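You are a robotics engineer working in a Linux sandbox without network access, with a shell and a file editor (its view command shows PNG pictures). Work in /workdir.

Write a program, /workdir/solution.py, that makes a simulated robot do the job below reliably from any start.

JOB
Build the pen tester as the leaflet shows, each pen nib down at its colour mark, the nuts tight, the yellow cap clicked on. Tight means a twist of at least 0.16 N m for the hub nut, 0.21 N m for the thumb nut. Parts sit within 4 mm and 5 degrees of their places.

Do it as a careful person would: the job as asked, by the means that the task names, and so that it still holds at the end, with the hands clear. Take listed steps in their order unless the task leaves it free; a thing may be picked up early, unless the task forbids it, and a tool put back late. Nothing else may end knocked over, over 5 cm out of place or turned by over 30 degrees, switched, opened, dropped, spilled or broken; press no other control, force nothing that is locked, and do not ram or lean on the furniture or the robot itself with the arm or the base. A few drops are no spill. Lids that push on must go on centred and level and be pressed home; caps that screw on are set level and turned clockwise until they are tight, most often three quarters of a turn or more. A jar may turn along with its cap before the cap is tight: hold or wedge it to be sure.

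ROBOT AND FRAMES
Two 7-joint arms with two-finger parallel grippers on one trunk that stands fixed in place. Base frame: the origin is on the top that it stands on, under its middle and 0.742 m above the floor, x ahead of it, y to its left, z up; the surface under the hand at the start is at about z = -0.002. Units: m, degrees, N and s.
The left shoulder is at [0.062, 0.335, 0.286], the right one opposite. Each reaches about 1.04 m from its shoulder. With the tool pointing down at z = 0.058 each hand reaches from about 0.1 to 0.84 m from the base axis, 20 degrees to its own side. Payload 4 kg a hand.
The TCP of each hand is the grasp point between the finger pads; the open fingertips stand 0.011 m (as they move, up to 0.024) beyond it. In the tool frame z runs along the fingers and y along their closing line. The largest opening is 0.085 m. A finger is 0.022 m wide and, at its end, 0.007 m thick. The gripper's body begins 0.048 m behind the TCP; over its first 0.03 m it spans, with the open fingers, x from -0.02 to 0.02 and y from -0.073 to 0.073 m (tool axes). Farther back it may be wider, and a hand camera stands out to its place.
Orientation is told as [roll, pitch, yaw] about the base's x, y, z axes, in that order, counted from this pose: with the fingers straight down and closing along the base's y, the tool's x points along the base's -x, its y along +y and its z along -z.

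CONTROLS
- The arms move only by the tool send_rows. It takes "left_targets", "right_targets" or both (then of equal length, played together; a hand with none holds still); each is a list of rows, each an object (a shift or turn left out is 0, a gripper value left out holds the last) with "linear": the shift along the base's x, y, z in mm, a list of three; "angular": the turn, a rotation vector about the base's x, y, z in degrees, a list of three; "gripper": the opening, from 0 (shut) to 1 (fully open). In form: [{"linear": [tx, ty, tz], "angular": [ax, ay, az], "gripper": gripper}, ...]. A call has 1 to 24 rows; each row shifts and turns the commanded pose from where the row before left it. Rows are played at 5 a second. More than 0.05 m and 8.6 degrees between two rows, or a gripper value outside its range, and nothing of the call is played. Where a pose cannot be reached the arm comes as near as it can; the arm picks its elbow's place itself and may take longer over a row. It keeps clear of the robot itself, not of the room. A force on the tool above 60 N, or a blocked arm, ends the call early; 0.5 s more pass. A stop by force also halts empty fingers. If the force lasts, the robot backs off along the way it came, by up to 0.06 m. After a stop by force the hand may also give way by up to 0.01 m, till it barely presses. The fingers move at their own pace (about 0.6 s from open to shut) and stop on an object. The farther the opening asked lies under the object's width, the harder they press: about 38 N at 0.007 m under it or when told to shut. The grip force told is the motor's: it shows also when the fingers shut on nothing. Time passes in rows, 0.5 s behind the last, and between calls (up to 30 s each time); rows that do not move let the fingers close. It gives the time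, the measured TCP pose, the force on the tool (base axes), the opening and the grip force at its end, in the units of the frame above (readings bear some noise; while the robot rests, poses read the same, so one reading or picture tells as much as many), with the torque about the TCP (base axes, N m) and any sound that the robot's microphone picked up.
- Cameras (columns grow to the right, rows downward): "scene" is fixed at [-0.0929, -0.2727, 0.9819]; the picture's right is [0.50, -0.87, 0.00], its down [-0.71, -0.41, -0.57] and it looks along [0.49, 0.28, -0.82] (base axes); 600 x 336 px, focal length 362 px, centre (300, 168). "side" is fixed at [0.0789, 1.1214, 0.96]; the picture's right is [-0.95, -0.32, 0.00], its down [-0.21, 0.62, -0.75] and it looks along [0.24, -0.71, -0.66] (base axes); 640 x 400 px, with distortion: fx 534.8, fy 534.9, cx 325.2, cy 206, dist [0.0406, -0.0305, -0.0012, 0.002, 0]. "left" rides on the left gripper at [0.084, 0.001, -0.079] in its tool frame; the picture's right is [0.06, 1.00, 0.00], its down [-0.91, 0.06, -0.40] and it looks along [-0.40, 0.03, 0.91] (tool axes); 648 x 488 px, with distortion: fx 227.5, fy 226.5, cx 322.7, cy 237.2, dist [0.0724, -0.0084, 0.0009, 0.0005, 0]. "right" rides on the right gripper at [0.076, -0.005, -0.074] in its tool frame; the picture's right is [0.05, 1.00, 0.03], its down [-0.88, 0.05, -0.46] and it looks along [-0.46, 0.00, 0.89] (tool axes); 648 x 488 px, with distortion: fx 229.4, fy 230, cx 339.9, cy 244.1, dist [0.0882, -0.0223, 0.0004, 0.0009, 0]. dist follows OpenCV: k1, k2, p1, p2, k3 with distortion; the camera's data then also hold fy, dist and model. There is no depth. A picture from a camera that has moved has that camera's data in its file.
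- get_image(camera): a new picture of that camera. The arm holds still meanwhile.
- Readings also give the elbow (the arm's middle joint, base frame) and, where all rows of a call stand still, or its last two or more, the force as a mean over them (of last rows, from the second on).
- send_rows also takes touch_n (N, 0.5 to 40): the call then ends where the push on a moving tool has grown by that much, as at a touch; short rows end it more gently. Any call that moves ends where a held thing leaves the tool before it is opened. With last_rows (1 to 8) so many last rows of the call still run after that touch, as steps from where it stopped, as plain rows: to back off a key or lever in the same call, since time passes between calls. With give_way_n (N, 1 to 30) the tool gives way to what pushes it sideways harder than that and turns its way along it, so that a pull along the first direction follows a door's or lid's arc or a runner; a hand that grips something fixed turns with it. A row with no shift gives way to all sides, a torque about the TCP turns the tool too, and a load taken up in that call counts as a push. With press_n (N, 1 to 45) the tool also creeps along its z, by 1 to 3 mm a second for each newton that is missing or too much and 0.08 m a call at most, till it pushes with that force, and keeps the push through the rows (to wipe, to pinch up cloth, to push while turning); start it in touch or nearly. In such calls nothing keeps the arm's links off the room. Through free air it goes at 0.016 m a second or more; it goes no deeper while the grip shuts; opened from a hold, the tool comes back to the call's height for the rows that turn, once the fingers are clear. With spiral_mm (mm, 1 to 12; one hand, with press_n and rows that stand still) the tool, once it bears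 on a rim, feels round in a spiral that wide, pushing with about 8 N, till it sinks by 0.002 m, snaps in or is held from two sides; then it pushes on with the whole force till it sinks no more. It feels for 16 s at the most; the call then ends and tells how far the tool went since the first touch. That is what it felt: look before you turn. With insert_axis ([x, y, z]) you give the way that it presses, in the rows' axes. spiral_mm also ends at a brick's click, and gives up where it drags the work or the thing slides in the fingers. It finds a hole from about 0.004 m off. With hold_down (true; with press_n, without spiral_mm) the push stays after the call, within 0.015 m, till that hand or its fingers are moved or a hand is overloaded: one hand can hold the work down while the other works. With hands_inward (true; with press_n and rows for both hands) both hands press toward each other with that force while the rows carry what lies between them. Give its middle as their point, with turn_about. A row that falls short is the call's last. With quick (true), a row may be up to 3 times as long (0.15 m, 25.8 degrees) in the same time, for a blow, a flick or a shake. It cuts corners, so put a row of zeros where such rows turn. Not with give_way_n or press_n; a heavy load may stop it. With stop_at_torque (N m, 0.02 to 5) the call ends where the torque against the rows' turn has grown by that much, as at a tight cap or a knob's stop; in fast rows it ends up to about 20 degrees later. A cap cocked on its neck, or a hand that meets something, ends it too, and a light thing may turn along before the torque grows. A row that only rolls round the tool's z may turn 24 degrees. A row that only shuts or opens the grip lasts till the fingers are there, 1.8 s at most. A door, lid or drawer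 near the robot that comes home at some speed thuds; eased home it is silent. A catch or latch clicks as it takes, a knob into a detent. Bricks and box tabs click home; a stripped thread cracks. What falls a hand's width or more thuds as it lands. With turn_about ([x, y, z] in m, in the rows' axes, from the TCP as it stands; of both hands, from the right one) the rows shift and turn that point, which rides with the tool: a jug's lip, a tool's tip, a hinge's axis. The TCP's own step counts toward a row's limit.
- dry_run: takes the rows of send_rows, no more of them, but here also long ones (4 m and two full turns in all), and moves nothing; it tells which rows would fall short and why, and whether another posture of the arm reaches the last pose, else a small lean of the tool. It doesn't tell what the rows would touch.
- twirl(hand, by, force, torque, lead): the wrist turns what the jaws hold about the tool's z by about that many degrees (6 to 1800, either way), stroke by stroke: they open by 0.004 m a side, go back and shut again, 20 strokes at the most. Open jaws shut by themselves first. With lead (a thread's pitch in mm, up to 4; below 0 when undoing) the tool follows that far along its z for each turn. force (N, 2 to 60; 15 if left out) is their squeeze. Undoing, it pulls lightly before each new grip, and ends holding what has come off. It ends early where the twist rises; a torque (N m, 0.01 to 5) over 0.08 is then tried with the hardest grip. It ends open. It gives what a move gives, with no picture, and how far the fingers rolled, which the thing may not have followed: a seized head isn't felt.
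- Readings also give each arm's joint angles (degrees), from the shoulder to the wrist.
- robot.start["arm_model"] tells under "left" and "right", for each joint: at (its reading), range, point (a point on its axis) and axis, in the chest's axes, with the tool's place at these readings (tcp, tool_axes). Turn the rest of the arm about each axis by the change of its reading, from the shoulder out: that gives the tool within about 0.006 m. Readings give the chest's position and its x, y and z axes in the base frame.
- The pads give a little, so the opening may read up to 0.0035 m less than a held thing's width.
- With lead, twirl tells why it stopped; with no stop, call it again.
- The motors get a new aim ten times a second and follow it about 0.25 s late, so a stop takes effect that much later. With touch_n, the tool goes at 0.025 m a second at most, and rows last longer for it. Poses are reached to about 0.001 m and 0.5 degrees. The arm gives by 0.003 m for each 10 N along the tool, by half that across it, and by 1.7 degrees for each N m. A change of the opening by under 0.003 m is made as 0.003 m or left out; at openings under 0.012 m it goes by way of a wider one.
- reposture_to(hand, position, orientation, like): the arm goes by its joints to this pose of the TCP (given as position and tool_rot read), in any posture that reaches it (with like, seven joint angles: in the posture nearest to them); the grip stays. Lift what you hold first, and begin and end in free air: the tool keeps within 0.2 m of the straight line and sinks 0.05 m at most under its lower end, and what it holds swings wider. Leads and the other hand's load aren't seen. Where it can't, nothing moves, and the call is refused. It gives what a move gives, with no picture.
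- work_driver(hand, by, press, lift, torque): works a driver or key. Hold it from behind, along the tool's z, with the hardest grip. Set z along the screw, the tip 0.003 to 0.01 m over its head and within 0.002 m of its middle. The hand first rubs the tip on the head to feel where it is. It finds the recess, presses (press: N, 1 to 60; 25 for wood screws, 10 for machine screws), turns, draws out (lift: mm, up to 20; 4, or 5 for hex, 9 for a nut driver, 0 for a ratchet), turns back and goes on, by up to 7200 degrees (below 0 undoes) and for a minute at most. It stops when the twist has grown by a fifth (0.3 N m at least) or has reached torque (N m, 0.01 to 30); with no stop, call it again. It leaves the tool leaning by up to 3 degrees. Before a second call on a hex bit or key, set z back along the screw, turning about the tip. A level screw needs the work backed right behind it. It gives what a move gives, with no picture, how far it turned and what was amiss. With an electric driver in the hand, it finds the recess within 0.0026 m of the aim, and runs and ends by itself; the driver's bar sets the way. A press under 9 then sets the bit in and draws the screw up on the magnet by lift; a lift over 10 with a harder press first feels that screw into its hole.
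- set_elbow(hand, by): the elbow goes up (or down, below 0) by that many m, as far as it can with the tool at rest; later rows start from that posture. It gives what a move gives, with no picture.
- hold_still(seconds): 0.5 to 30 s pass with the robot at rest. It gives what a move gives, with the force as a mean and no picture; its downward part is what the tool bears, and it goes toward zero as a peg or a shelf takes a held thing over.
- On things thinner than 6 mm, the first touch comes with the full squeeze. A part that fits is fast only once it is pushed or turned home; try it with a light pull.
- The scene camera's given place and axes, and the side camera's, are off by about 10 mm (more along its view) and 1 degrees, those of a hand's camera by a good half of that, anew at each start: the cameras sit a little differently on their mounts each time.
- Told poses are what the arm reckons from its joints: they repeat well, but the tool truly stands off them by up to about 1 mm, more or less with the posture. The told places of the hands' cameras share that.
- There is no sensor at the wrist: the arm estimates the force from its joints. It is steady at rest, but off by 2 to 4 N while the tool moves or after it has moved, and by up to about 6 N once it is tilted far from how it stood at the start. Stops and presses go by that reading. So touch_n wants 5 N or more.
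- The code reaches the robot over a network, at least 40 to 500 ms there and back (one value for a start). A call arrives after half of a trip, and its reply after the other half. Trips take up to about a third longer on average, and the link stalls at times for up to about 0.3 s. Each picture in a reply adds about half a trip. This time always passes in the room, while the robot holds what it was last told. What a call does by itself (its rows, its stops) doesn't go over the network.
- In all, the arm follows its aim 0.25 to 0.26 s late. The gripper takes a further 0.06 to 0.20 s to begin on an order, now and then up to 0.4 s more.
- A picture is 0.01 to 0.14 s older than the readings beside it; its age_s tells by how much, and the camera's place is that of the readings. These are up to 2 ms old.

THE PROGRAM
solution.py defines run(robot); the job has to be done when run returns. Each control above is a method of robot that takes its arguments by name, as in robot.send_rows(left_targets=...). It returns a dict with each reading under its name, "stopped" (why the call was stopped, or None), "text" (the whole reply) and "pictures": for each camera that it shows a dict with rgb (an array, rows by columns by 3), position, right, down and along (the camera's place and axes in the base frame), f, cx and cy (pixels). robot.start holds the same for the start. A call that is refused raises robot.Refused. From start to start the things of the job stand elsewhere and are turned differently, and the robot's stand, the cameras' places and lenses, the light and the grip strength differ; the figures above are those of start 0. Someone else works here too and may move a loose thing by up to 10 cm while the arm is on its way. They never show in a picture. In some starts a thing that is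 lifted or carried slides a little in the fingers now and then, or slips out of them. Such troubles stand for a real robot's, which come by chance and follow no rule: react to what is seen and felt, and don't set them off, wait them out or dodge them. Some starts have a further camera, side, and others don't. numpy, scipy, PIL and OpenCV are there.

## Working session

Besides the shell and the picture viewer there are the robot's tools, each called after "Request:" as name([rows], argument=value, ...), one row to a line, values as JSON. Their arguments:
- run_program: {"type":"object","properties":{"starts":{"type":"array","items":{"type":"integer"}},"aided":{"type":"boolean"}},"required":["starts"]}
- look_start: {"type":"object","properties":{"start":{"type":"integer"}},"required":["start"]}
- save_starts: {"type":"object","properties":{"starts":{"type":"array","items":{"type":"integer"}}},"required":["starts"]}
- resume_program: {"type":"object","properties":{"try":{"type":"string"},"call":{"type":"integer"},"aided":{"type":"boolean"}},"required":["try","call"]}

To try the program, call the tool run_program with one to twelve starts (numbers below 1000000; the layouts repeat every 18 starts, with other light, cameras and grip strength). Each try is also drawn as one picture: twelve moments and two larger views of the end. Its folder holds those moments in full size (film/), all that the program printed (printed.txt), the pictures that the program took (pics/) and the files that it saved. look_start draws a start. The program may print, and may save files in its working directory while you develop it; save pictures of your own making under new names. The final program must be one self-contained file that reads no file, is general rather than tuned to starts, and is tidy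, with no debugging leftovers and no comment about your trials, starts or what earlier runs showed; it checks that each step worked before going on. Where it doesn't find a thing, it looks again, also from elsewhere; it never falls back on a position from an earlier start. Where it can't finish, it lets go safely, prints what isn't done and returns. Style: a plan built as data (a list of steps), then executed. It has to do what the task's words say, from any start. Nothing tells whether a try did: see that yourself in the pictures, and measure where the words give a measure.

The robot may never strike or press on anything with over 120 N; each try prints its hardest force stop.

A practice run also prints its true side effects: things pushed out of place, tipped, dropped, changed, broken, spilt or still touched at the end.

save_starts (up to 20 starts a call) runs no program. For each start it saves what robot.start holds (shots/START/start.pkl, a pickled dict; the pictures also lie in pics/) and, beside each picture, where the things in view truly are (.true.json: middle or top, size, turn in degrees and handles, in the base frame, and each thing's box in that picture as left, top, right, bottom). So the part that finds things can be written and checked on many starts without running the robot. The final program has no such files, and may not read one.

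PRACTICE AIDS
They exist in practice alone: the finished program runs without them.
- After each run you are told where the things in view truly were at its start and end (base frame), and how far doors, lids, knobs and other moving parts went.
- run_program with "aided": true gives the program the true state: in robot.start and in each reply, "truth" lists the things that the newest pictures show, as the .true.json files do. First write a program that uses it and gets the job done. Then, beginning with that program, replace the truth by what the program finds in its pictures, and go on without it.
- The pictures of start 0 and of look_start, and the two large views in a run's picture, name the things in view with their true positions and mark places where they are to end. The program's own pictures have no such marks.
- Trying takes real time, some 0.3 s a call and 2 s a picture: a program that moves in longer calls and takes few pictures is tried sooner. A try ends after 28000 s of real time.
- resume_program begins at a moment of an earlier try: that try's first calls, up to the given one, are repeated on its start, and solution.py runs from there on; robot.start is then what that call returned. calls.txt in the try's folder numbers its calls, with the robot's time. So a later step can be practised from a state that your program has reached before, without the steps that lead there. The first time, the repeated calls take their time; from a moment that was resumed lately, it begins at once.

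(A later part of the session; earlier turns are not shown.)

```bash
cd /workdir && ls -la . src exp runs && cat src/00_head.py src/10_geometry.py
```

```text
.:
total 96
drwxr-xr-x  9 agent agent  4096 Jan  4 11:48 .
drwxr-xr-x 22 root  root   4096 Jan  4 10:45 ..
drwxr-xr-x  2 agent agent  4096 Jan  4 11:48 exp
-rw-r--r--  1 agent agent  1880 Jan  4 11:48 fake.py
-rw-r--r--  1 agent agent  2598 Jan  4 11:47 lib.py
-rw-r--r--  1 agent agent   765 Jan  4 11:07 mont.py
drwxr-xr-x  2 agent agent  4096 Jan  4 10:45 pics
drwxr-xr-x 18 agent agent  4096 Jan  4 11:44 runs
drwxr-xr-x 40 agent agent  4096 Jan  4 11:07 shots
-rw-r--r--  1 agent agent 29484 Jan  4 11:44 solution.py
drwxr-xr-x  2 agent agent  4096 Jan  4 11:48 src
drwxr-xr-x  3 agent agent  4096 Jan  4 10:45 start0
-rw-r--r--  1 agent agent   943 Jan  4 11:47 t.py
-rw-r--r--  1 agent agent   643 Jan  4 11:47 t2.py
-rw-r--r--  1 agent agent   869 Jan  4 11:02 tr.py
-rw-r--r--  1 agent agent   813 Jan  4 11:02 tri0.py
drwxr-xr-x  2 agent agent  4096 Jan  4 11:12 view

exp:
total 80
drwxr-xr-x 2 agent agent 4096 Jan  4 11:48 .
drwxr-xr-x 9 agent agent 4096 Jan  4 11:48 ..
-rw-r--r-- 1 agent agent 2983 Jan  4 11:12 ba.py
-rw-r--r-- 1 agent agent 2593 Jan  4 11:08 base.py
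-rw-r--r-- 1 agent agent 1142 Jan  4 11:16 e1.py
-rw-r--r-- 1 agent agent  269 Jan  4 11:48 e10.py
-rw-r--r-- 1 agent agent 8540 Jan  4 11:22 e6.py
-rw-r--r-- 1 agent agent  908 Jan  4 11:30 e7.py
-rw-r--r-- 1 agent agent 9115 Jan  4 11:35 e8.py
-rw-r--r-- 1 agent agent  576 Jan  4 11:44 e9.py
-rw-r--r-- 1 agent agent 1175 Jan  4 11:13 fix4.pkl
-rw-r--r-- 1 agent agent 1413 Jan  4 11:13 ld4.py
-rw-r--r-- 1 agent agent 1189 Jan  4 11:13 t1.py
-rw-r--r-- 1 agent agent  741 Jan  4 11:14 t2.py
-rw-r--r-- 1 agent agent 2606 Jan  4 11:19 t3.py
-rw-r--r-- 1 agent agent 1383 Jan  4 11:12 vw.py

runs:
total 72
drwxr-xr-x 18 agent agent 4096 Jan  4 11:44 .
drwxr-xr-x  9 agent agent 4096 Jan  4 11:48 ..
drwxr-xr-x  4 agent agent 4096 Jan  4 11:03 002_start0
drwxr-xr-x  4 agent agent 4096 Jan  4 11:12 004_start3
drwxr-xr-x  4 agent agent 4096 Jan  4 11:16 005_start16
drwxr-xr-x  4 agent agent 4096 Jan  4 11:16 005_start17
drwxr-xr-x  4 agent agent 4096 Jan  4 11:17 005_start3
drwxr-xr-x  4 agent agent 4096 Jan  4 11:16 005_start9
drwxr-xr-x  4 agent agent 4096 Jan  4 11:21 006_start3
drwxr-xr-x  4 agent agent 4096 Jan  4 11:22 007_start3
drwxr-xr-x  4 agent agent 4096 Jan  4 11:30 008_start3
drwxr-xr-x  4 agent agent 4096 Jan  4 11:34 009_start3
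drwxr-xr-x  4 agent agent 4096 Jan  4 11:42 010_start3
drwxr-xr-x  4 agent agent 4096 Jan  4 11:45 011_start18
drwxr-xr-x  4 agent agent 4096 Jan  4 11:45 011_start19
drwxr-xr-x  4 agent agent 4096 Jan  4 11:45 011_start20
drwxr-xr-x  4 agent agent 4096 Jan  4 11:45 011_start23
drwxr-xr-x  4 agent agent 4096 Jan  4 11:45 011_start34

src:
total 72
drwxr-xr-x 2 agent agent  4096 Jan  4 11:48 .
drwxr-xr-x 9 agent agent  4096 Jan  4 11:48 ..
-rw-r--r-- 1 agent agent  3032 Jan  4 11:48 00_head.py
-rw-r--r-- 1 agent agent  7072 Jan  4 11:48 10_geometry.py
-rw-r--r-- 1 agent agent 15112 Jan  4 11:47 20_vision.py
-rw-r--r-- 1 agent agent  7839 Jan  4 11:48 30_arm.py
-rw-r--r-- 1 agent agent  7364 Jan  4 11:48 35_part.py
-rw-r--r-- 1 agent agent  6238 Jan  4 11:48 40_bench.py
-rw-r--r-- 1 agent agent  6546 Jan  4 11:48 50_crew.py
-rw-r--r-- 1 agent agent  2313 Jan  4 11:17 dev.py
"""Build the write-out pen tester with a two-armed robot."""
import functools
import itertools
import math
from collections import namedtuple

import cv2
import numpy as np
from scipy.optimize import least_squares
from scipy.spatial.transform import Rotation

UP = np.array([0.0, 0.0, 1.0])

# ---------------------------------------------------------------------------
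# The kit, in metres at its nominal size; the true size is measured on the base.
# ---------------------------------------------------------------------------

# body: (radius, depth of its lower end) for each round section from the top down;
# top, bottom: radii of the circles seen on those faces; grip: how far down the fingers go.
Kind = namedtuple("Kind", "body top bottom colour grip")
KINDS = {
    "plate": Kind(((0.016, 0.018), (0.090, 0.024)), (0.0157, 0.0059), (0.090,), "pale", 0.015),
    "bridge": Kind(((0.022, 0.012),), (), (), "pale", 0.0095),
    "pen": Kind(((0.0079, 0.120), (0.004, 0.138)), (0.0079,), (), "pale", 0.026),
    "pillar": Kind(((0.012, 0.075),), (0.0119, 0.0061), (0.0119, 0.0061), "pale", 0.026),
    "wheel": Kind(((0.020, 0.026),), (0.0151, 0.0054), (0.0151, 0.0054), "black", 0.018),
    "hub nut": Kind(((0.016, 0.014),), (0.016, 0.005), (0.016, 0.005), "orange", 0.0105),
    "thumb nut": Kind(((0.015, 0.014),), (0.0149, 0.005), (0.0149, 0.005), "black", 0.0105),
    "weight": Kind(((0.014, 0.024),), (0.0131,), (0.014, 0.009), "yellow", 0.018),
    "cap": Kind(((0.009, 0.016),), (0.0078,), (0.009, 0.0045), "yellow", 0.011),
    "bush": Kind(((0.015, 0.0105), (0.011, 0.034)), (0.0146, 0.009), (0.0105, 0.0085), "pale", 0.009),
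    "bearing": Kind(((0.018, 0.012),), (0.018, 0.0061), (0.018, 0.0061), "pale", 0.0095),
}
BASE_SIZE = np.array([0.300, 0.200, 0.035])
# Pins on the base, whose y runs toward the leaflet: x, y and the tip's height over the base.
PINS = {"spindle": (0.0, 0.0, 0.0488), "shaft": (0.0862, -0.0698, 0.036),
        "left stud": (-0.125, 0.0, 0.1006), "right stud": (0.125, 0.0, 0.1006)}
PIN_TIP = 0.0033
BRIDGE_LENGTH = 0.286
BRIDGE_HOLES = ((-0.125, 0.0059), (-0.078, 0.0119), (-0.040, 0.0119), (0.059, 0.0119), (0.125, 0.0059))

# The robot (m, degrees).
SIDE = {"left": 1.0, "right": -1.0}
SHOULDER = {hand: np.array([0.06, 0.33 * side, 0.2856]) for hand, side in SIDE.items()}
UPPER_ARM, FOREARM, WRIST_TO_TCP, KNUCKLE = 0.4208, 0.3143, 0.3095, 0.0571
JOINT_LOW = np.array([-165, -120, -90, 22, -88, -112, -168])
JOINT_HIGH = np.array([165, 120, 90, 143, 88, 114, 168])
FULL_OPENING = 0.085
TOOL_DOWN = np.diag([-1.0, 1.0, -1.0])
CAMERA = np.array([0.08, 0.0, -0.077])
TRAVEL_GAP = 0.025

TONES = np.array([[1 / 3, 1, 0.5], [1 / 3, -1, 0.5], [1 / 3, 0, -1]], np.float32)
# Brightness, redness and yellowness against the table.
COLOURS = {"pale": (0.0, -0.05, -0.1), "black": (-1.2, -0.05, -0.2), "yellow": (-0.35, 0.2, 1.0),
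           "orange": (-0.5, 0.65, 0.5), "red": (-0.7, 1.1, 0.4), "green": (-0.6, -0.85, -0.1),
           "blue": (-0.5, -0.3, -1.2), "teal": (-0.6, -0.35, -0.6)}
# ---------------------------------------------------------------------------
# Geometry. A pose is [x, y, z, yaw, tilt]: the TCP's place, the hand's turn
# about the vertical and its lean about the closing line (camera up if > 0).
# ---------------------------------------------------------------------------

def unit(v):
    return v / np.maximum(np.linalg.norm(v, axis=-1, keepdims=True), 1e-12)


def wrap(degrees):
    return (degrees + 180.0) % 360.0 - 180.0


def heading(degrees):
    a = np.radians(degrees)
    return np.stack([np.cos(a), np.sin(a), np.zeros_like(a)], -1)


def bearing(v):
    return np.degrees(np.arctan2(v[..., 1], v[..., 0]))


def turned(yaw, tilt=0.0):
    return Rotation.from_euler("ZY", [yaw, tilt], degrees=True).as_matrix()


def tool_axes(poses):
    ahead, tilt = heading(poses[..., 3]), np.radians(poses[..., 4:5])
    return np.stack([np.sin(tilt) * UP - np.cos(tilt) * ahead, heading(poses[..., 3] + 90),
                     -np.cos(tilt) * UP - np.sin(tilt) * ahead], -1)


def pose_for(point, in_tool, yaw, tilt=0.0):
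    """The pose(s) that bring a point of the tool frame to a point of the room."""
    yaw, tilt = np.broadcast_arrays(np.asarray(yaw, float), np.asarray(tilt, float))
    poses = np.stack([0 * yaw, 0 * yaw, 0 * yaw, yaw, tilt], -1)
    poses[..., :3] = point - np.einsum("...ij,...j->...i", tool_axes(poses), in_tool)
    return poses


def shifted(poses, by):
    poses = np.array(poses, float)
    poses[..., :3] += by
    return poses


def backed(poses, by):
    """The pose(s) drawn back along the fingers."""
    return shifted(poses, -by * tool_axes(poses)[..., 2])


def tip_depth(opening):
    """How far the fingertips stand beyond the TCP at this opening."""
    return 0.0245 - KNUCKLE + math.sqrt(KNUCKLE ** 2 - (opening / 2 - 0.0055) ** 2)


def posture(hand, poses):
    """Elbow-up joint angles, elbow and wrist places, and degrees left to the joints' ends."""
    axes = tool_axes(poses)
    wrist = poses[..., :3] - WRIST_TO_TCP * axes[..., 2]
    reach = wrist - SHOULDER[hand]
    cosine = ((reach ** 2).sum(-1) - UPPER_ARM ** 2 - FOREARM ** 2) / (2 * UPPER_ARM * FOREARM)
    q4 = np.arccos(np.clip(cosine, -1, 1))
    q2 = (np.arctan2(np.hypot(reach[..., 0], reach[..., 1]), reach[..., 2])
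          - np.arctan2(FOREARM * np.sin(q4), UPPER_ARM + FOREARM * np.cos(q4)))
    out, across = heading(bearing(reach)), heading(bearing(reach) + 90)
    elbow = SHOULDER[hand] + UPPER_ARM * (np.sin(q2)[..., None] * out + np.cos(q2)[..., None] * UP)
    along = unit(wrist - elbow)
    m = np.stack([np.cross(across, along), across, along], -2) @ axes
    flip = np.where(m[..., 0, 2] < 0, -1.0, 1.0)
    q5 = SIDE[hand] * np.arctan2(flip * m[..., 1, 2], flip * m[..., 0, 2])
    q6 = flip * np.arccos(np.clip(m[..., 2, 2], -1, 1))
    q7 = SIDE[hand] * np.arctan2(-flip * m[..., 2, 1], flip * m[..., 2, 0])
    q1 = -SIDE[hand] * np.radians(bearing(reach))
    q = np.degrees(np.stack([q1, q2, 0 * q2, q4, q5, q6, q7], -1))
    return q, elbow, wrist, np.minimum(q - JOINT_LOW, JOINT_HIGH - q).min(-1)


def hand_balls(opening):
    """Balls [x, y, z, radius] in the tool frame that fill the gripper, its camera and the wrist."""
    inner, tip = opening / 2, tip_depth(opening)
    half = [(x, inner + 0.0035, tip - 0.0035, 0.0037) for x in (-0.008, -0.003, 0.003, 0.008)]
    half += [(x, inner + 0.0063, tip - back, 0.0066)
             for x in (-0.0055, 0.0055) for back in (0.011, 0.020, 0.029, 0.038)]
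    for x in (-0.006, 0.006):
        half += [(x, inner + 0.021, tip - 0.050, 0.011), (1.7 * x, inner + 0.004, tip - 0.052, 0.010)]
    half += [(0, inner / 2 + 0.040, tip - 0.072, 0.015), (0, 0.056, tip - 0.093, 0.016),
             (0, 0.018, -0.069, 0.021), (-0.044, 0.008, -0.097, 0.017), (0.060, 0.028, -0.152, 0.023)]
    middle = [(0, 0, -back, 0.042) for back in (0.12, 0.16, 0.20, 0.25)]
    middle += [(0, 0, -0.305, 0.056), (0.081, 0, -0.099, 0.026), (0.055, 0, -0.116, 0.012)]
    return np.array(half + [(x, -y, z, r) for x, y, z, r in half] + middle)


def arm_balls(hand, poses, balls):
    """Centres (pose, ball, 3) and radii of the tool's balls and of the arm's links."""
    poses = np.atleast_2d(poses)
    _, elbow, wrist, _ = posture(hand, poses)
    along = np.linspace(0, 0.24, 5)[:, None]
    centres = [poses[:, None, :3] + balls[:, :3] @ tool_axes(poses).transpose(0, 2, 1)]
    centres += [elbow[:, None] + along * unit(end - elbow)[:, None] for end in (wrist, SHOULDER[hand])]
    return np.concatenate(centres, 1), np.concatenate([balls[:, 3], np.tile(np.linspace(0.1, 0.058, 5), 2)])


class Solid:
    """A box whose upright edges are rounded by `radius`; with no width it is a cylinder."""

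    def __init__(self, centre, half, radius=0.0, axes=None):
        self.centre, self.half, self.radius = np.array(centre, float), np.array(half, float), radius
        self.axes = np.eye(3) if axes is None else axes

    @classmethod
    def rod(cls, a, b, radius):
        a, b = np.array(a, float), np.array(b, float)
        axes = turned(bearing(b - a), math.degrees(math.acos(np.clip(unit(b - a)[2], -1, 1))))
        return cls((a + b) / 2, (0, 0, np.linalg.norm(b - a) / 2), radius, axes)

    def distance(self, points):
        q = np.abs((points - self.centre) @ self.axes) - self.half
        side = (np.hypot(np.maximum(q[..., 0], 0), np.maximum(q[..., 1], 0))
                + np.minimum(np.maximum(q[..., 0], q[..., 1]), 0) - self.radius)
        return (np.hypot(np.maximum(side, 0), np.maximum(q[..., 2], 0))
                + np.minimum(np.maximum(side, q[..., 2]), 0))

    def corners(self, margin=0.0):
        round_about = heading(np.arange(11.25, 360, 22.5))
        ring = np.sign(round_about) * self.half + round_about * (self.radius + margin)
        lift = UP * (self.half[2] + margin)
        return self.centre + np.concatenate([ring - lift, ring + lift]) @ self.axes.T


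def clearance(centres, radii, solids, far=0.08):
    """The least gap between each row of balls and the solids, `far` at the most."""
    gap = np.full(centres.shape[:-2], far)
    flat = centres.reshape(-1, *centres.shape[-2:])
    middle = flat.mean(0)
    spread = np.linalg.norm(flat - middle, axis=-1).max(0) + radii
    for solid in solids:
        near = solid.distance(middle) - spread < far
        if near.any():
            gap = np.minimum(gap, (solid.distance(centres[..., near, :]) - radii[near]).min(-1))
    return gap


def stand_solids():
    """The robot's own fixed parts: the mast and the two arms' feet."""
    solids = [Solid.rod((0, 0, -0.01), (0, 0, 0.05), 0.054), Solid.rod((0, 0, 0.05), (0, 0, 0.09), 0.046),
              Solid((-0.02, 0, 0.103), (0.087, 0.025, 0.019), 0.006),
              Solid.rod((0, 0, 0.1), (-0.15, 0, 0.73), 0.02), Solid.rod((-0.13, 0, 0.73), (-0.13, 0, 1.1), 0.09)]
    for x, y, z in SHOULDER.values():
        solids += [Solid.rod((x, y, 0), (x, y, z + 0.05), 0.052), Solid((x, y, 0), (0.053, 0.053, 0.004)),
                   Solid((x - 0.04, y, 0.06), (0.025, 0.03, 0.06))]
    return solids
```

```bash
cd /workdir && cat src/20_vision.py src/30_arm.py
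```

```text
# ---------------------------------------------------------------------------
# Pictures
# ---------------------------------------------------------------------------

def sample(image, pixels):
    """Interpolated values of an image at an array of [column, row] places."""
    flat = pixels.reshape(-1, 2).astype(np.float32)
    padded = np.concatenate([flat, np.zeros((1024 - len(flat) % 1024, 2), np.float32)]).reshape(-1, 1024, 2)
    values = cv2.remap(image, padded, None, cv2.INTER_LINEAR, borderMode=cv2.BORDER_REPLICATE)
    return values.reshape(-1, *image.shape[2:])[:len(flat)].reshape(pixels.shape[:-1] + image.shape[2:])


class View:
    """A hand camera's picture, with the places of the camera and the tool when it was taken."""

    def __init__(self, picture, arm):
        self.rgb, self.hand, self.fix, self.table_tone = picture["rgb"], arm.hand, arm.camera_fix, arm.table_tone
        self.tcp, self.tool, self.opening = arm.position, arm.axes, arm.opening
        self.focal = np.array([picture["f"], picture.get("fy", picture["f"])], float)
        self.centre = np.array([picture["cx"], picture["cy"]], float)
        self.dist = np.array(picture.get("dist", np.zeros(5)), float)
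        self.told_eye = np.array(picture["position"], float)
        told = np.column_stack([picture["right"], picture["down"], picture["along"]])
        self.told_axes = Rotation.from_matrix(told).as_matrix()

    def place(self, fix):
        """The camera's place and axes with a mounting error (shift, turn) taken out."""
        return self.told_eye + self.told_axes @ fix[:3], self.told_axes @ cv2.Rodrigues(fix[3:])[0]

    @property
    def eye(self):
        return self.place(self.fix)[0]

    def smooth(self):
        return cv2.GaussianBlur(self.rgb.astype(np.float32), (0, 0), 0.7)

    def features(self):
        """Rays (camera axes) and descriptors of small spots that can be recognised elsewhere."""
        sift = cv2.SIFT_create(900, contrastThreshold=0.015, enable_precise_upscale=True)
        spots, codes = sift.detectAndCompute(cv2.cvtColor(self.rgb, cv2.COLOR_RGB2GRAY), None)
        small = [i for i, spot in enumerate(spots) if spot.size < 8]
        if len(small) < 2:
            return None
        return self.rays(np.array([spots[i].pt for i in small])), codes[small]

    def rays(self, pixels):
        matrix = np.array([[self.focal[0], 0, self.centre[0]], [0, self.focal[1], self.centre[1]], [0, 0, 1]])
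        flat = cv2.undistortPointsIter(pixels.reshape(-1, 1, 2), matrix, self.dist, None, None, (3, 30, 1e-9))
        return unit(np.column_stack([flat[:, 0], np.ones(len(flat))]))

    def project(self, points):
        eye, axes = self.place(self.fix)
        local = (points - eye) @ axes
        depth = np.maximum(local[..., 2], 1e-3)
        x, y = np.clip(local[..., 0] / depth, -3, 3), np.clip(local[..., 1] / depth, -3, 3)
        r = np.minimum(x * x + y * y, 2.5)
        k1, k2, p1, p2, k3 = self.dist
        grow = 1 + r * (k1 + r * (k2 + r * k3))
        return self.centre + self.focal * np.stack([x * grow + 2 * p1 * x * y + p2 * (r + 2 * x * x),
                                                    y * grow + p1 * (r + 2 * y * y) + 2 * p2 * x * y], -1)

    def shows(self, points, pixels=None):
        """Which points lie inside the picture and not behind the gripper."""
        pixels = self.project(points) if pixels is None else pixels
        rows, columns = self.rgb.shape[:2]
        seen = ((pixels[..., 0] > 3) & (pixels[..., 0] < columns - 4)
                & (pixels[..., 1] > 3) & (pixels[..., 1] < rows - 4))
        eye, way = (self.eye - self.tcp) @ self.tool, (points - self.eye) @ self.tool
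        for face in (-0.012, 0.012):
            share = (face - eye[0]) / np.minimum(way[..., 0], -1e-6)
            out = np.abs(eye[1] + share * way[..., 1]) - self.opening / 2
            up = tip_depth(self.opening) - eye[2] - share * way[..., 2]
            finger = (up > -0.002) & (out > -0.0015) & ((out < 0.015) | (up > 0.032))
            seen &= ~((share < 1.05) & (finger | (up > 0.06) | ((up > 0.04) & (out > 0.035 - up))))
        return seen

    def tones(self, points):
        """How much brighter, redder and yellower than the table (in logarithms) the points show."""
        return np.log(sample(self.smooth, self.project(points)) + 8) @ TONES - self.table_tone

    def across(self, points, tangents):
        """Pixels of points on edges, and the directions across those edges in the picture."""
        pixels = self.project(points)
        along = unit(self.project(points + 1e-4 * tangents) - pixels)
        return pixels, along[..., ::-1] * [1, -1]

    def edge_score(self, points, tangents):
        """How well outlines (..., point, 3) lie on edges of the picture, from about 0 to 1."""
        pixels, normal = self.across(points, tangents)
        over, along = (np.linalg.norm(sample(self.smooth, pixels + way) - sample(self.smooth, pixels - way), axis=-1)
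                       for way in (0.75 * normal, 0.75 * normal[..., ::-1] * [1, -1]))
        seen = self.shows(points, pixels)
        score = seen * (over - along) / (over + along + 15)
        return score.sum(-1) / np.maximum(seen.sum(-1), 0.6 * seen.shape[-1])

    def find_edges(self, points, tangents, reach):
        """The best edge within `reach` pixels across each point: pixels, normals and weights."""
        pixels, normal = self.across(points, tangents)
        steps = np.arange(-reach - 1, reach + 1.01, 0.5)
        profile = sample(self.smooth, pixels[:, None] + steps[:, None] * normal[:, None])
        slope = np.linalg.norm(profile[:, 2:] - profile[:, :-2], axis=-1)
        before, here, after = slope[:, :-2], slope[:, 1:-1], slope[:, 2:]
        peaks = here * (here >= before) * (here > after)
        best = np.arange(len(points)), np.argmax(np.sqrt(peaks) * np.exp(-0.5 * (steps[2:-2] / reach) ** 2), 1)
        bend = np.minimum(before - 2 * here + after, -1e-6)[best]
        offset = steps[2:-2][best[1]] + np.clip(0.25 * (before - after)[best] / bend, -0.5, 0.5)
        weight = peaks[best] ** 2 / (peaks[best] ** 2 + 100) * self.shows(points, pixels)
        return pixels + offset[:, None] * normal, normal, weight


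def circle(centre, radius, axes=None, count=48):
    """Points and tangents of a circle, level unless axes are given."""
    axes = np.eye(3) if axes is None else axes
    angles = np.linspace(0, 360, count, endpoint=False)
    return centre + radius * heading(angles) @ axes.T, heading(angles + 90) @ axes.T


def segment(a, b, count=24):
    return a + np.linspace(0.04, 0.96, count)[:, None] * (b - a), np.tile(unit(b - a), (count, 1))


def joined(outlines):
    return tuple(np.concatenate(arrays) for arrays in zip(*outlines))


def rectangle(centre, axes, length, width):
    corners = centre + np.array([[1, 1, 0], [-1, 1, 0], [-1, -1, 0], [1, -1, 0]]) * [length / 2, width / 2, 0] @ axes.T
    return joined(segment(a, b, count) for a, b, count in zip(corners, np.roll(corners, -1, 0), (48, 24, 48, 24)))


def hidden(eye, points, solids):
    """Which points the solids hide from the eye(s)."""
    way = eye - points
    trail = points + np.linspace(0.03, 0.75, 25).reshape(-1, *[1] * way.ndim) ** 1.5 * way
    covered = np.zeros(way.shape[:-1], bool)
    for solid in solids:
        covered |= solid.distance(trail).min(0) < 0
    return covered


def fit_outline(views, outline, guess, spread, reaches=(4, 2, 1.5), solids=()):
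    """Fit outline(parameters, eye) -> (points, tangents) to the pictures' edges.

    `spread` tells how far each parameter may be from its guess. Returns the parameters and the
    share of the visible outline that lies on edges.
    """
    guess, spread = np.array(guess, float), np.array(spread, float)
    clear = [~hidden(view.eye, outline(guess, view.eye)[0], solids) for view in views]
    x, unity = np.zeros(len(guess)), np.eye(len(guess))
    for reach in reaches:
        edges = [view.find_edges(*outline(guess + x * spread, view.eye), reach) for view in views]
        weight = np.concatenate([edge[2] * free for edge, free in zip(edges, clear)])

        def misses(at):
            return np.concatenate([((view.project(outline(guess + at * spread, view.eye)[0]) - pixels) * normal).sum(1)
                                   for view, (pixels, normal, _) in zip(views, edges)])

        miss = misses(x)
        slopes = np.column_stack([(misses(x + 0.01 * e) - miss) / 0.01 for e in unity])
        step = np.zeros(len(x))
        for soft in np.geomspace(reach, 0.4, 6):
            trust = weight / (1 + ((miss + slopes @ step) / soft) ** 2)
            step = -np.linalg.solve(slopes.T * trust @ slopes + unity, slopes.T @ (trust * miss) + x)
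        x += step
    seen = sum((view.shows(outline(guess + x * spread, view.eye)[0]) & free).sum() for view, free in zip(views, clear))
    return guess + x * spread, (weight * (np.abs(misses(x)) < 0.8)).sum() / max(seen, 0.4 * len(clear[0]))


def match_spots(views):
    """Spots that two views share: the two views' numbers and the ray in each camera's axes."""
    found = []
    for (i, a), (j, b) in itertools.combinations(enumerate(views), 2):
        if a.features is None or b.features is None or np.linalg.norm(a.told_eye - b.told_eye) < 0.04:
            continue
        pairs = [(m.queryIdx, m.trainIdx) for m, rival in cv2.BFMatcher().knnMatch(a.features[1], b.features[1], 2)
                 if m.distance < 0.75 * rival.distance]
        first, second = np.array(pairs, int).reshape(-1, 2).T
        ray_a, ray_b = a.features[0][first], b.features[0][second]
        spots, gap, angle = meet(a.told_eye, ray_a @ a.told_axes.T, b.told_eye, ray_b @ b.told_axes.T)
        good = ((np.abs(gap) < 0.03) & (angle > 0.12) & (np.abs(spots[:, 2] - 0.13) < 0.2)
                & a.shows(spots) & b.shows(spots))
        found.append((np.full(good.sum(), i), np.full(good.sum(), j), ray_a[good], ray_b[good]))
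    return joined(found)


def meet(eye_a, ray_a, eye_b, ray_b):
    """Where pairs of rays pass nearest, the gap between them there, and the sine of their angle."""
    normal = np.cross(ray_a, ray_b)
    angle = np.maximum(np.linalg.norm(normal, axis=-1), 1e-6)
    apart = eye_b - eye_a
    far = (np.cross(apart, ray_b) * normal).sum(-1) / angle ** 2
    return eye_a + far[:, None] * ray_a, (apart * normal).sum(-1) / angle, angle


def calibrate(views):
    """Find both cameras' mounting errors from shared spots. Returns the spots' places."""
    first, second, ray_a, ray_b = match_spots(views)
    slots = {hand: slice(6 * n, 6 * n + 6) for n, hand in enumerate(SIDE)}

    def sights(x):
        eyes, axes = map(np.array, zip(*(view.place(x[slots[view.hand]]) for view in views)))
        return (eyes[first], np.einsum("nij,nj->ni", axes[first], ray_a),
                eyes[second], np.einsum("nij,nj->ni", axes[second], ray_b))

    def misses(x, soft):
        gap = meet(*sights(x))[1] / soft
        return np.concatenate([np.sign(gap) * np.sqrt(np.log1p(gap * gap)) * soft / 0.001, x / 0.008])

    x = np.zeros(12)
    for soft in (0.01, 0.003, 0.001):
        x = least_squares(misses, x, args=(soft,), x_scale=1e-3, ftol=1e-4).x
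    for view in views:
        view.fix[:] = x[slots[view.hand]]
    spots, gap, angle = meet(*sights(x))
    return spots[(np.abs(gap) < 0.0012) & (angle > 0.2)]




def balance(views):
    """Find the table's colour in each camera from the ground before the robot."""
    ground = Grid((0.25, 0), (0.2, 0.45), 0.03).cells(0.0)
    for hand in SIDE:
        own = [view for view in views if view.hand == hand]
        own[0].table_tone += np.median(np.concatenate([view.tones(ground)[view.shows(ground)] for view in own]), 0)


class Grid:
    """A level patch of the room, cut into cells, into which pictures are redrawn as seen from above."""

    def __init__(self, centre, half, step, axes=None):
        self.centre, self.step = np.array([centre[0], centre[1], 0.0]), step
        self.axes = np.eye(3) if axes is None else axes
        self.size = tuple(8 * math.ceil(reach / step / 4) for reach in half)

    def points(self, columns, rows, z):
        x, y = (columns - (self.size[0] - 1) / 2) * self.step, (rows - (self.size[1] - 1) / 2) * self.step
        return self.centre + np.stack([x, y, 0 * x + z], -1) @ self.axes.T

    def cells(self, z, every=1):
        return self.points(*np.meshgrid(*(np.arange((every - 1) / 2, n, every) for n in self.size)), z)

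    def redraw(self, view, z):
        """The picture laid onto the plane at height z, and its pixels per metre (0 where it shows nothing)."""
        points = self.cells(z, 4)
        pixels, way = view.project(points), view.eye - points
        detail = view.shows(points, pixels) * view.focal[0] * np.maximum(way[..., 2], 0) / (way ** 2).sum(-1)
        pixels, detail = (cv2.resize(a.astype(np.float32), self.size) for a in (pixels, detail))
        return cv2.remap(view.smooth, pixels, None, cv2.INTER_LINEAR, borderMode=cv2.BORDER_REPLICATE), detail

    def tones(self, views, z):
        """The median tones of all views at each cell."""
        layers = []
        for view in views:
            image, detail = self.redraw(view, z)
            layers.append(np.where(detail[..., None] > 50, np.log(image + 8) @ TONES - view.table_tone, np.inf))
        layers = np.sort(layers, 0)
        middle = np.take_along_axis(layers, np.isfinite(layers).sum(0)[None] // 2, 0)[0]
        return np.where(np.isfinite(middle), middle, 0).astype(np.float32)

    def edges(self, views, z):
        """Edge directions at each cell, as vectors of the doubled angle, blended from the nearest views."""
        field, total = 0.0, 1e-3
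        for view in views:
            image, detail = self.redraw(view, z)
            image = cv2.GaussianBlur(image, (0, 0), 0.6)
            dx, dy = (cv2.Scharr(image, -1, *order, scale=1 / 32) for order in ((1, 0), (0, 1)))
            xx, yy, xy = (np.einsum("ijk,ijk->ij", a, b) for a, b in ((dx, dx), (dy, dy), (dx, dy)))
            weight = np.minimum(detail / 500, 2) ** 3
            noise = 16 * np.clip(detail * self.step, 0.3, 1) ** 2
            field = field + np.stack([xx - yy, 2 * xy]) * (weight / (xx + yy + noise))
            total = total + weight
        return field / total

    def matches(self, field, points, tangents):
        """How well an outline about the origin fits the edge directions when moved to each cell."""
        cells, along = (points @ self.axes)[:, :2] / self.step, tangents @ self.axes
        half = math.ceil(np.abs(cells).max())
        columns, rows = (cells + half).round().astype(int).T
        score = 0.0
        for layer, share in zip(field, (along[:, 1] ** 2 - along[:, 0] ** 2, -2 * along[:, 0] * along[:, 1])):
            kernel = np.zeros((2 * half + 1, 2 * half + 1), np.float32)
            np.add.at(kernel, (rows, columns), share / (along[:, :2] ** 2).sum())
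            score = score + cv2.filter2D(layer, -1, kernel, borderType=cv2.BORDER_CONSTANT)
        return score
# ---------------------------------------------------------------------------
# Moving one arm
# ---------------------------------------------------------------------------

class Setback(Exception):
    """An action did not work; the step may be tried again."""


def straight(a, b, step=0.015, turn=6.0):
    """Poses on the straight way from a (left out) to b."""
    way = np.array(b, float) - a
    way[3] = wrap(way[3])
    count = max(1, math.ceil(max(np.linalg.norm(way[:3]) / step, np.linalg.norm(way[3:]) / turn)))
    return a + np.linspace(0, 1, count + 1)[1:, None] * way


def to_polar(hand, pose):
    """A pose as seen from the shoulder: bearing, radius, height, the wrist's twist and tilt."""
    out = pose[:3] - SHOULDER[hand]
    twist = wrap(pose[3] - bearing(out) - 180)
    joint = -SIDE[hand] * posture(hand, pose)[0][6]
    return np.array([bearing(out), np.hypot(*out[:2]), pose[2], joint + wrap(twist - joint), pose[4]])


def from_polar(hand, polar):
    poses = np.array(polar, float)
    poses[..., 3] = wrap(poses[..., 3] + poses[..., 0] + 180)
    poses[..., :2] = (SHOULDER[hand] + poses[..., 1:2] * heading(poses[..., 0]))[..., :2]
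    return poses


def swing(hand, stops):
    """Poses through the given polar stops, close enough together to be played as rows."""
    poses = []
    for a, b in itertools.pairwise(np.array(stops, float)):
        way = b - a
        length = math.hypot(math.radians(way[0]) * max(a[1], b[1]), way[1], way[2])
        turn = max(math.hypot(way[0] + way[3], way[4]), abs(way[0]), abs(way[3]))
        count = max(1, math.ceil(max(length / 0.035, turn / 8.0)))
        poses.append(from_polar(hand, a + np.linspace(0, 1, count + 1)[1:, None] * way))
    return np.concatenate(poses)


def find_route(hand, start, goal, balls, solids):
    """The lowest of some plain routes that keeps well clear of the solids, or None."""
    def gaps(poses):
        return clearance(*arm_balls(hand, poses, balls), solids)

    a, b = to_polar(hand, start), to_polar(hand, goal)
    ends = np.array([start, goal])
    end_gaps, end_slack = gaps(ends), min(0.0, posture(hand, ends)[3].min())
    best, best_spare = None, -0.6 * TRAVEL_GAP
    for height in [0.0, *np.arange(max(a[2], b[2]), 0.47, 0.035)]:
        up, over = (np.array([*p[:2], max(p[2], height), *p[3:]]) for p in (a, b))
        vias = [[], [[*up[:3], *over[3:]]], [[*over[:3], *up[3:]]]]
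        for radius in (0.3, 0.42, 0.22):
            vias.append([[up[0], radius, up[2], up[3], 0], [over[0], radius, over[2], over[3], 0]])
        for radius in (0.3, 0.42):
            middle = (up[0] + over[0]) / 3
            vias.append([[middle, radius, *up[2:]], [middle, radius, *over[2:]]])
        for via in vias:
            poses = swing(hand, [a, up, *via, over, b])
            if posture(hand, poses)[3].min() < end_slack - 1.0:
                continue
            away = np.linalg.norm((poses[:, None] - ends)[..., :3], axis=-1)
            wanted = np.minimum(TRAVEL_GAP, (0.8 * end_gaps + 0.1 * away).min(1))
            found = gaps(poses)
            spare = (found - wanted).min()
            if spare >= 0:
                return poses
            if spare > best_spare + 0.001 and (found > np.minimum(0.4 * wanted, wanted - 0.002)).all():
                best, best_spare = poses, spare
    return best


class Arm:
    """One arm with its gripper and camera. `pose` is where it was last told to be."""

    def __init__(self, robot, hand):
        self.robot, self.hand, self.reply = robot, hand, robot.start
        self.camera_fix, self.table_tone = np.zeros(6), np.zeros(3, np.float32)
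        self.load = np.zeros((0, 4))
        self.resync()

    def read(self, name):
        return np.array(self.reply[f"{self.hand}_{name}"], float)

    @property
    def position(self):
        return self.read("position")

    @property
    def axes(self):
        return Rotation.from_euler("xyz", self.read("tool_rot"), degrees=True).as_matrix() @ TOOL_DOWN

    @property
    def opening(self):
        return float(self.read("grip_width"))

    def balls(self):
        return np.concatenate([hand_balls(self.opening), self.load])

    def resync(self):
        """Take the measured pose for the commanded one, as after a call that stopped by itself."""
        _, tilt, yaw = self.read("tool_rot")
        self.pose, self.aim_axes = np.array([*self.position, yaw, tilt]), self.axes

    def call(self, name, **arguments):
        try:
            self.reply = getattr(self.robot, name)(**arguments)
        except self.robot.Refused as refusal:
            raise Setback(f"{name} was refused: {refusal}") from None
        return self.reply

    def send(self, rows, **options):
        return self.call("send_rows", **{f"{self.hand}_targets": rows}, **options)

    def rows_to(self, poses):
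        """Rows in whole tenths of a millimetre, which is as finely as the robot takes them."""
        places = (1000 * np.concatenate([self.pose[None, :3], poses[:, :3]])).round(1)
        rows, aim = [], Rotation.from_matrix(self.aim_axes)
        for shift, axes in zip(np.diff(places, axis=0), tool_axes(poses)):
            turn = (Rotation.from_matrix(axes) * aim.inv()).as_rotvec(degrees=True).round(2)
            aim = Rotation.from_rotvec(turn, degrees=True) * aim
            rows.append({"linear": shift.round(1).tolist(), "angular": turn.tolist()})
        return rows

    def play(self, poses, opening=None, **options):
        """Go through the poses. False if the arm was stopped or fell short."""
        for first in range(0, len(poses), 24):
            part = poses[first:first + 24]
            rows = self.rows_to(part)
            if opening is not None and first == 0:
                rows[0]["gripper"] = min(1.0, opening / FULL_OPENING)
            self.send(rows, **options)
            if not self.arrived(part[-1]):
                return False
        return True

    def arrived(self, pose):
        if self.reply["stopped"] or np.linalg.norm(self.position - pose[:3]) > 0.006:
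            self.resync()
            return False
        self.pose, self.aim_axes = pose.copy(), tool_axes(pose)
        return True

    def line(self, pose, step=0.015, **options):
        return self.play(straight(self.pose, pose, step), **options)

    def set_opening(self, opening):
        self.send([{"gripper": min(1.0, opening / FULL_OPENING)}])

    def reposture(self, pose):
        """Go to a pose in free air by the joints, ending with the elbow up."""
        self.call("reposture_to", hand=self.hand, position=pose[:3].tolist(),
                  orientation=[0.0, float(pose[4]), float(wrap(pose[3]))],
                  like=posture(self.hand, pose)[0].tolist())
        if not self.arrived(pose):
            raise Setback("the arm was stopped on its way")

    def follow(self, route, solids, opening=None):
        """Go along a route. Twisting the wrist swings the elbow out, so it is put back where there is room."""
        twists = np.array([to_polar(self.hand, pose)[3] for pose in (self.pose, *route)])
        turned_by = np.cumsum(np.abs(np.diff(twists)))
        legs = math.ceil(turned_by[-1] / 150 + 1e-6)
        for leg in np.split(route, np.searchsorted(turned_by, np.arange(1, legs) * turned_by[-1] / legs)):
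            if not self.play(leg, opening):
                raise Setback("the arm was stopped on its way")
            q, elbow, _, _ = posture(self.hand, self.pose)
            astray = np.linalg.norm(elbow - self.read("elbow")) > 0.07 or np.abs(q - self.read("joint angles")).max() > 50
            if astray and clearance(*arm_balls(self.hand, self.pose, self.balls()), solids)[0] > 0.03:
                self.reposture(self.pose)

    def picture(self):
        return View(self.robot.get_image(camera=self.hand)["pictures"][self.hand], self)
```

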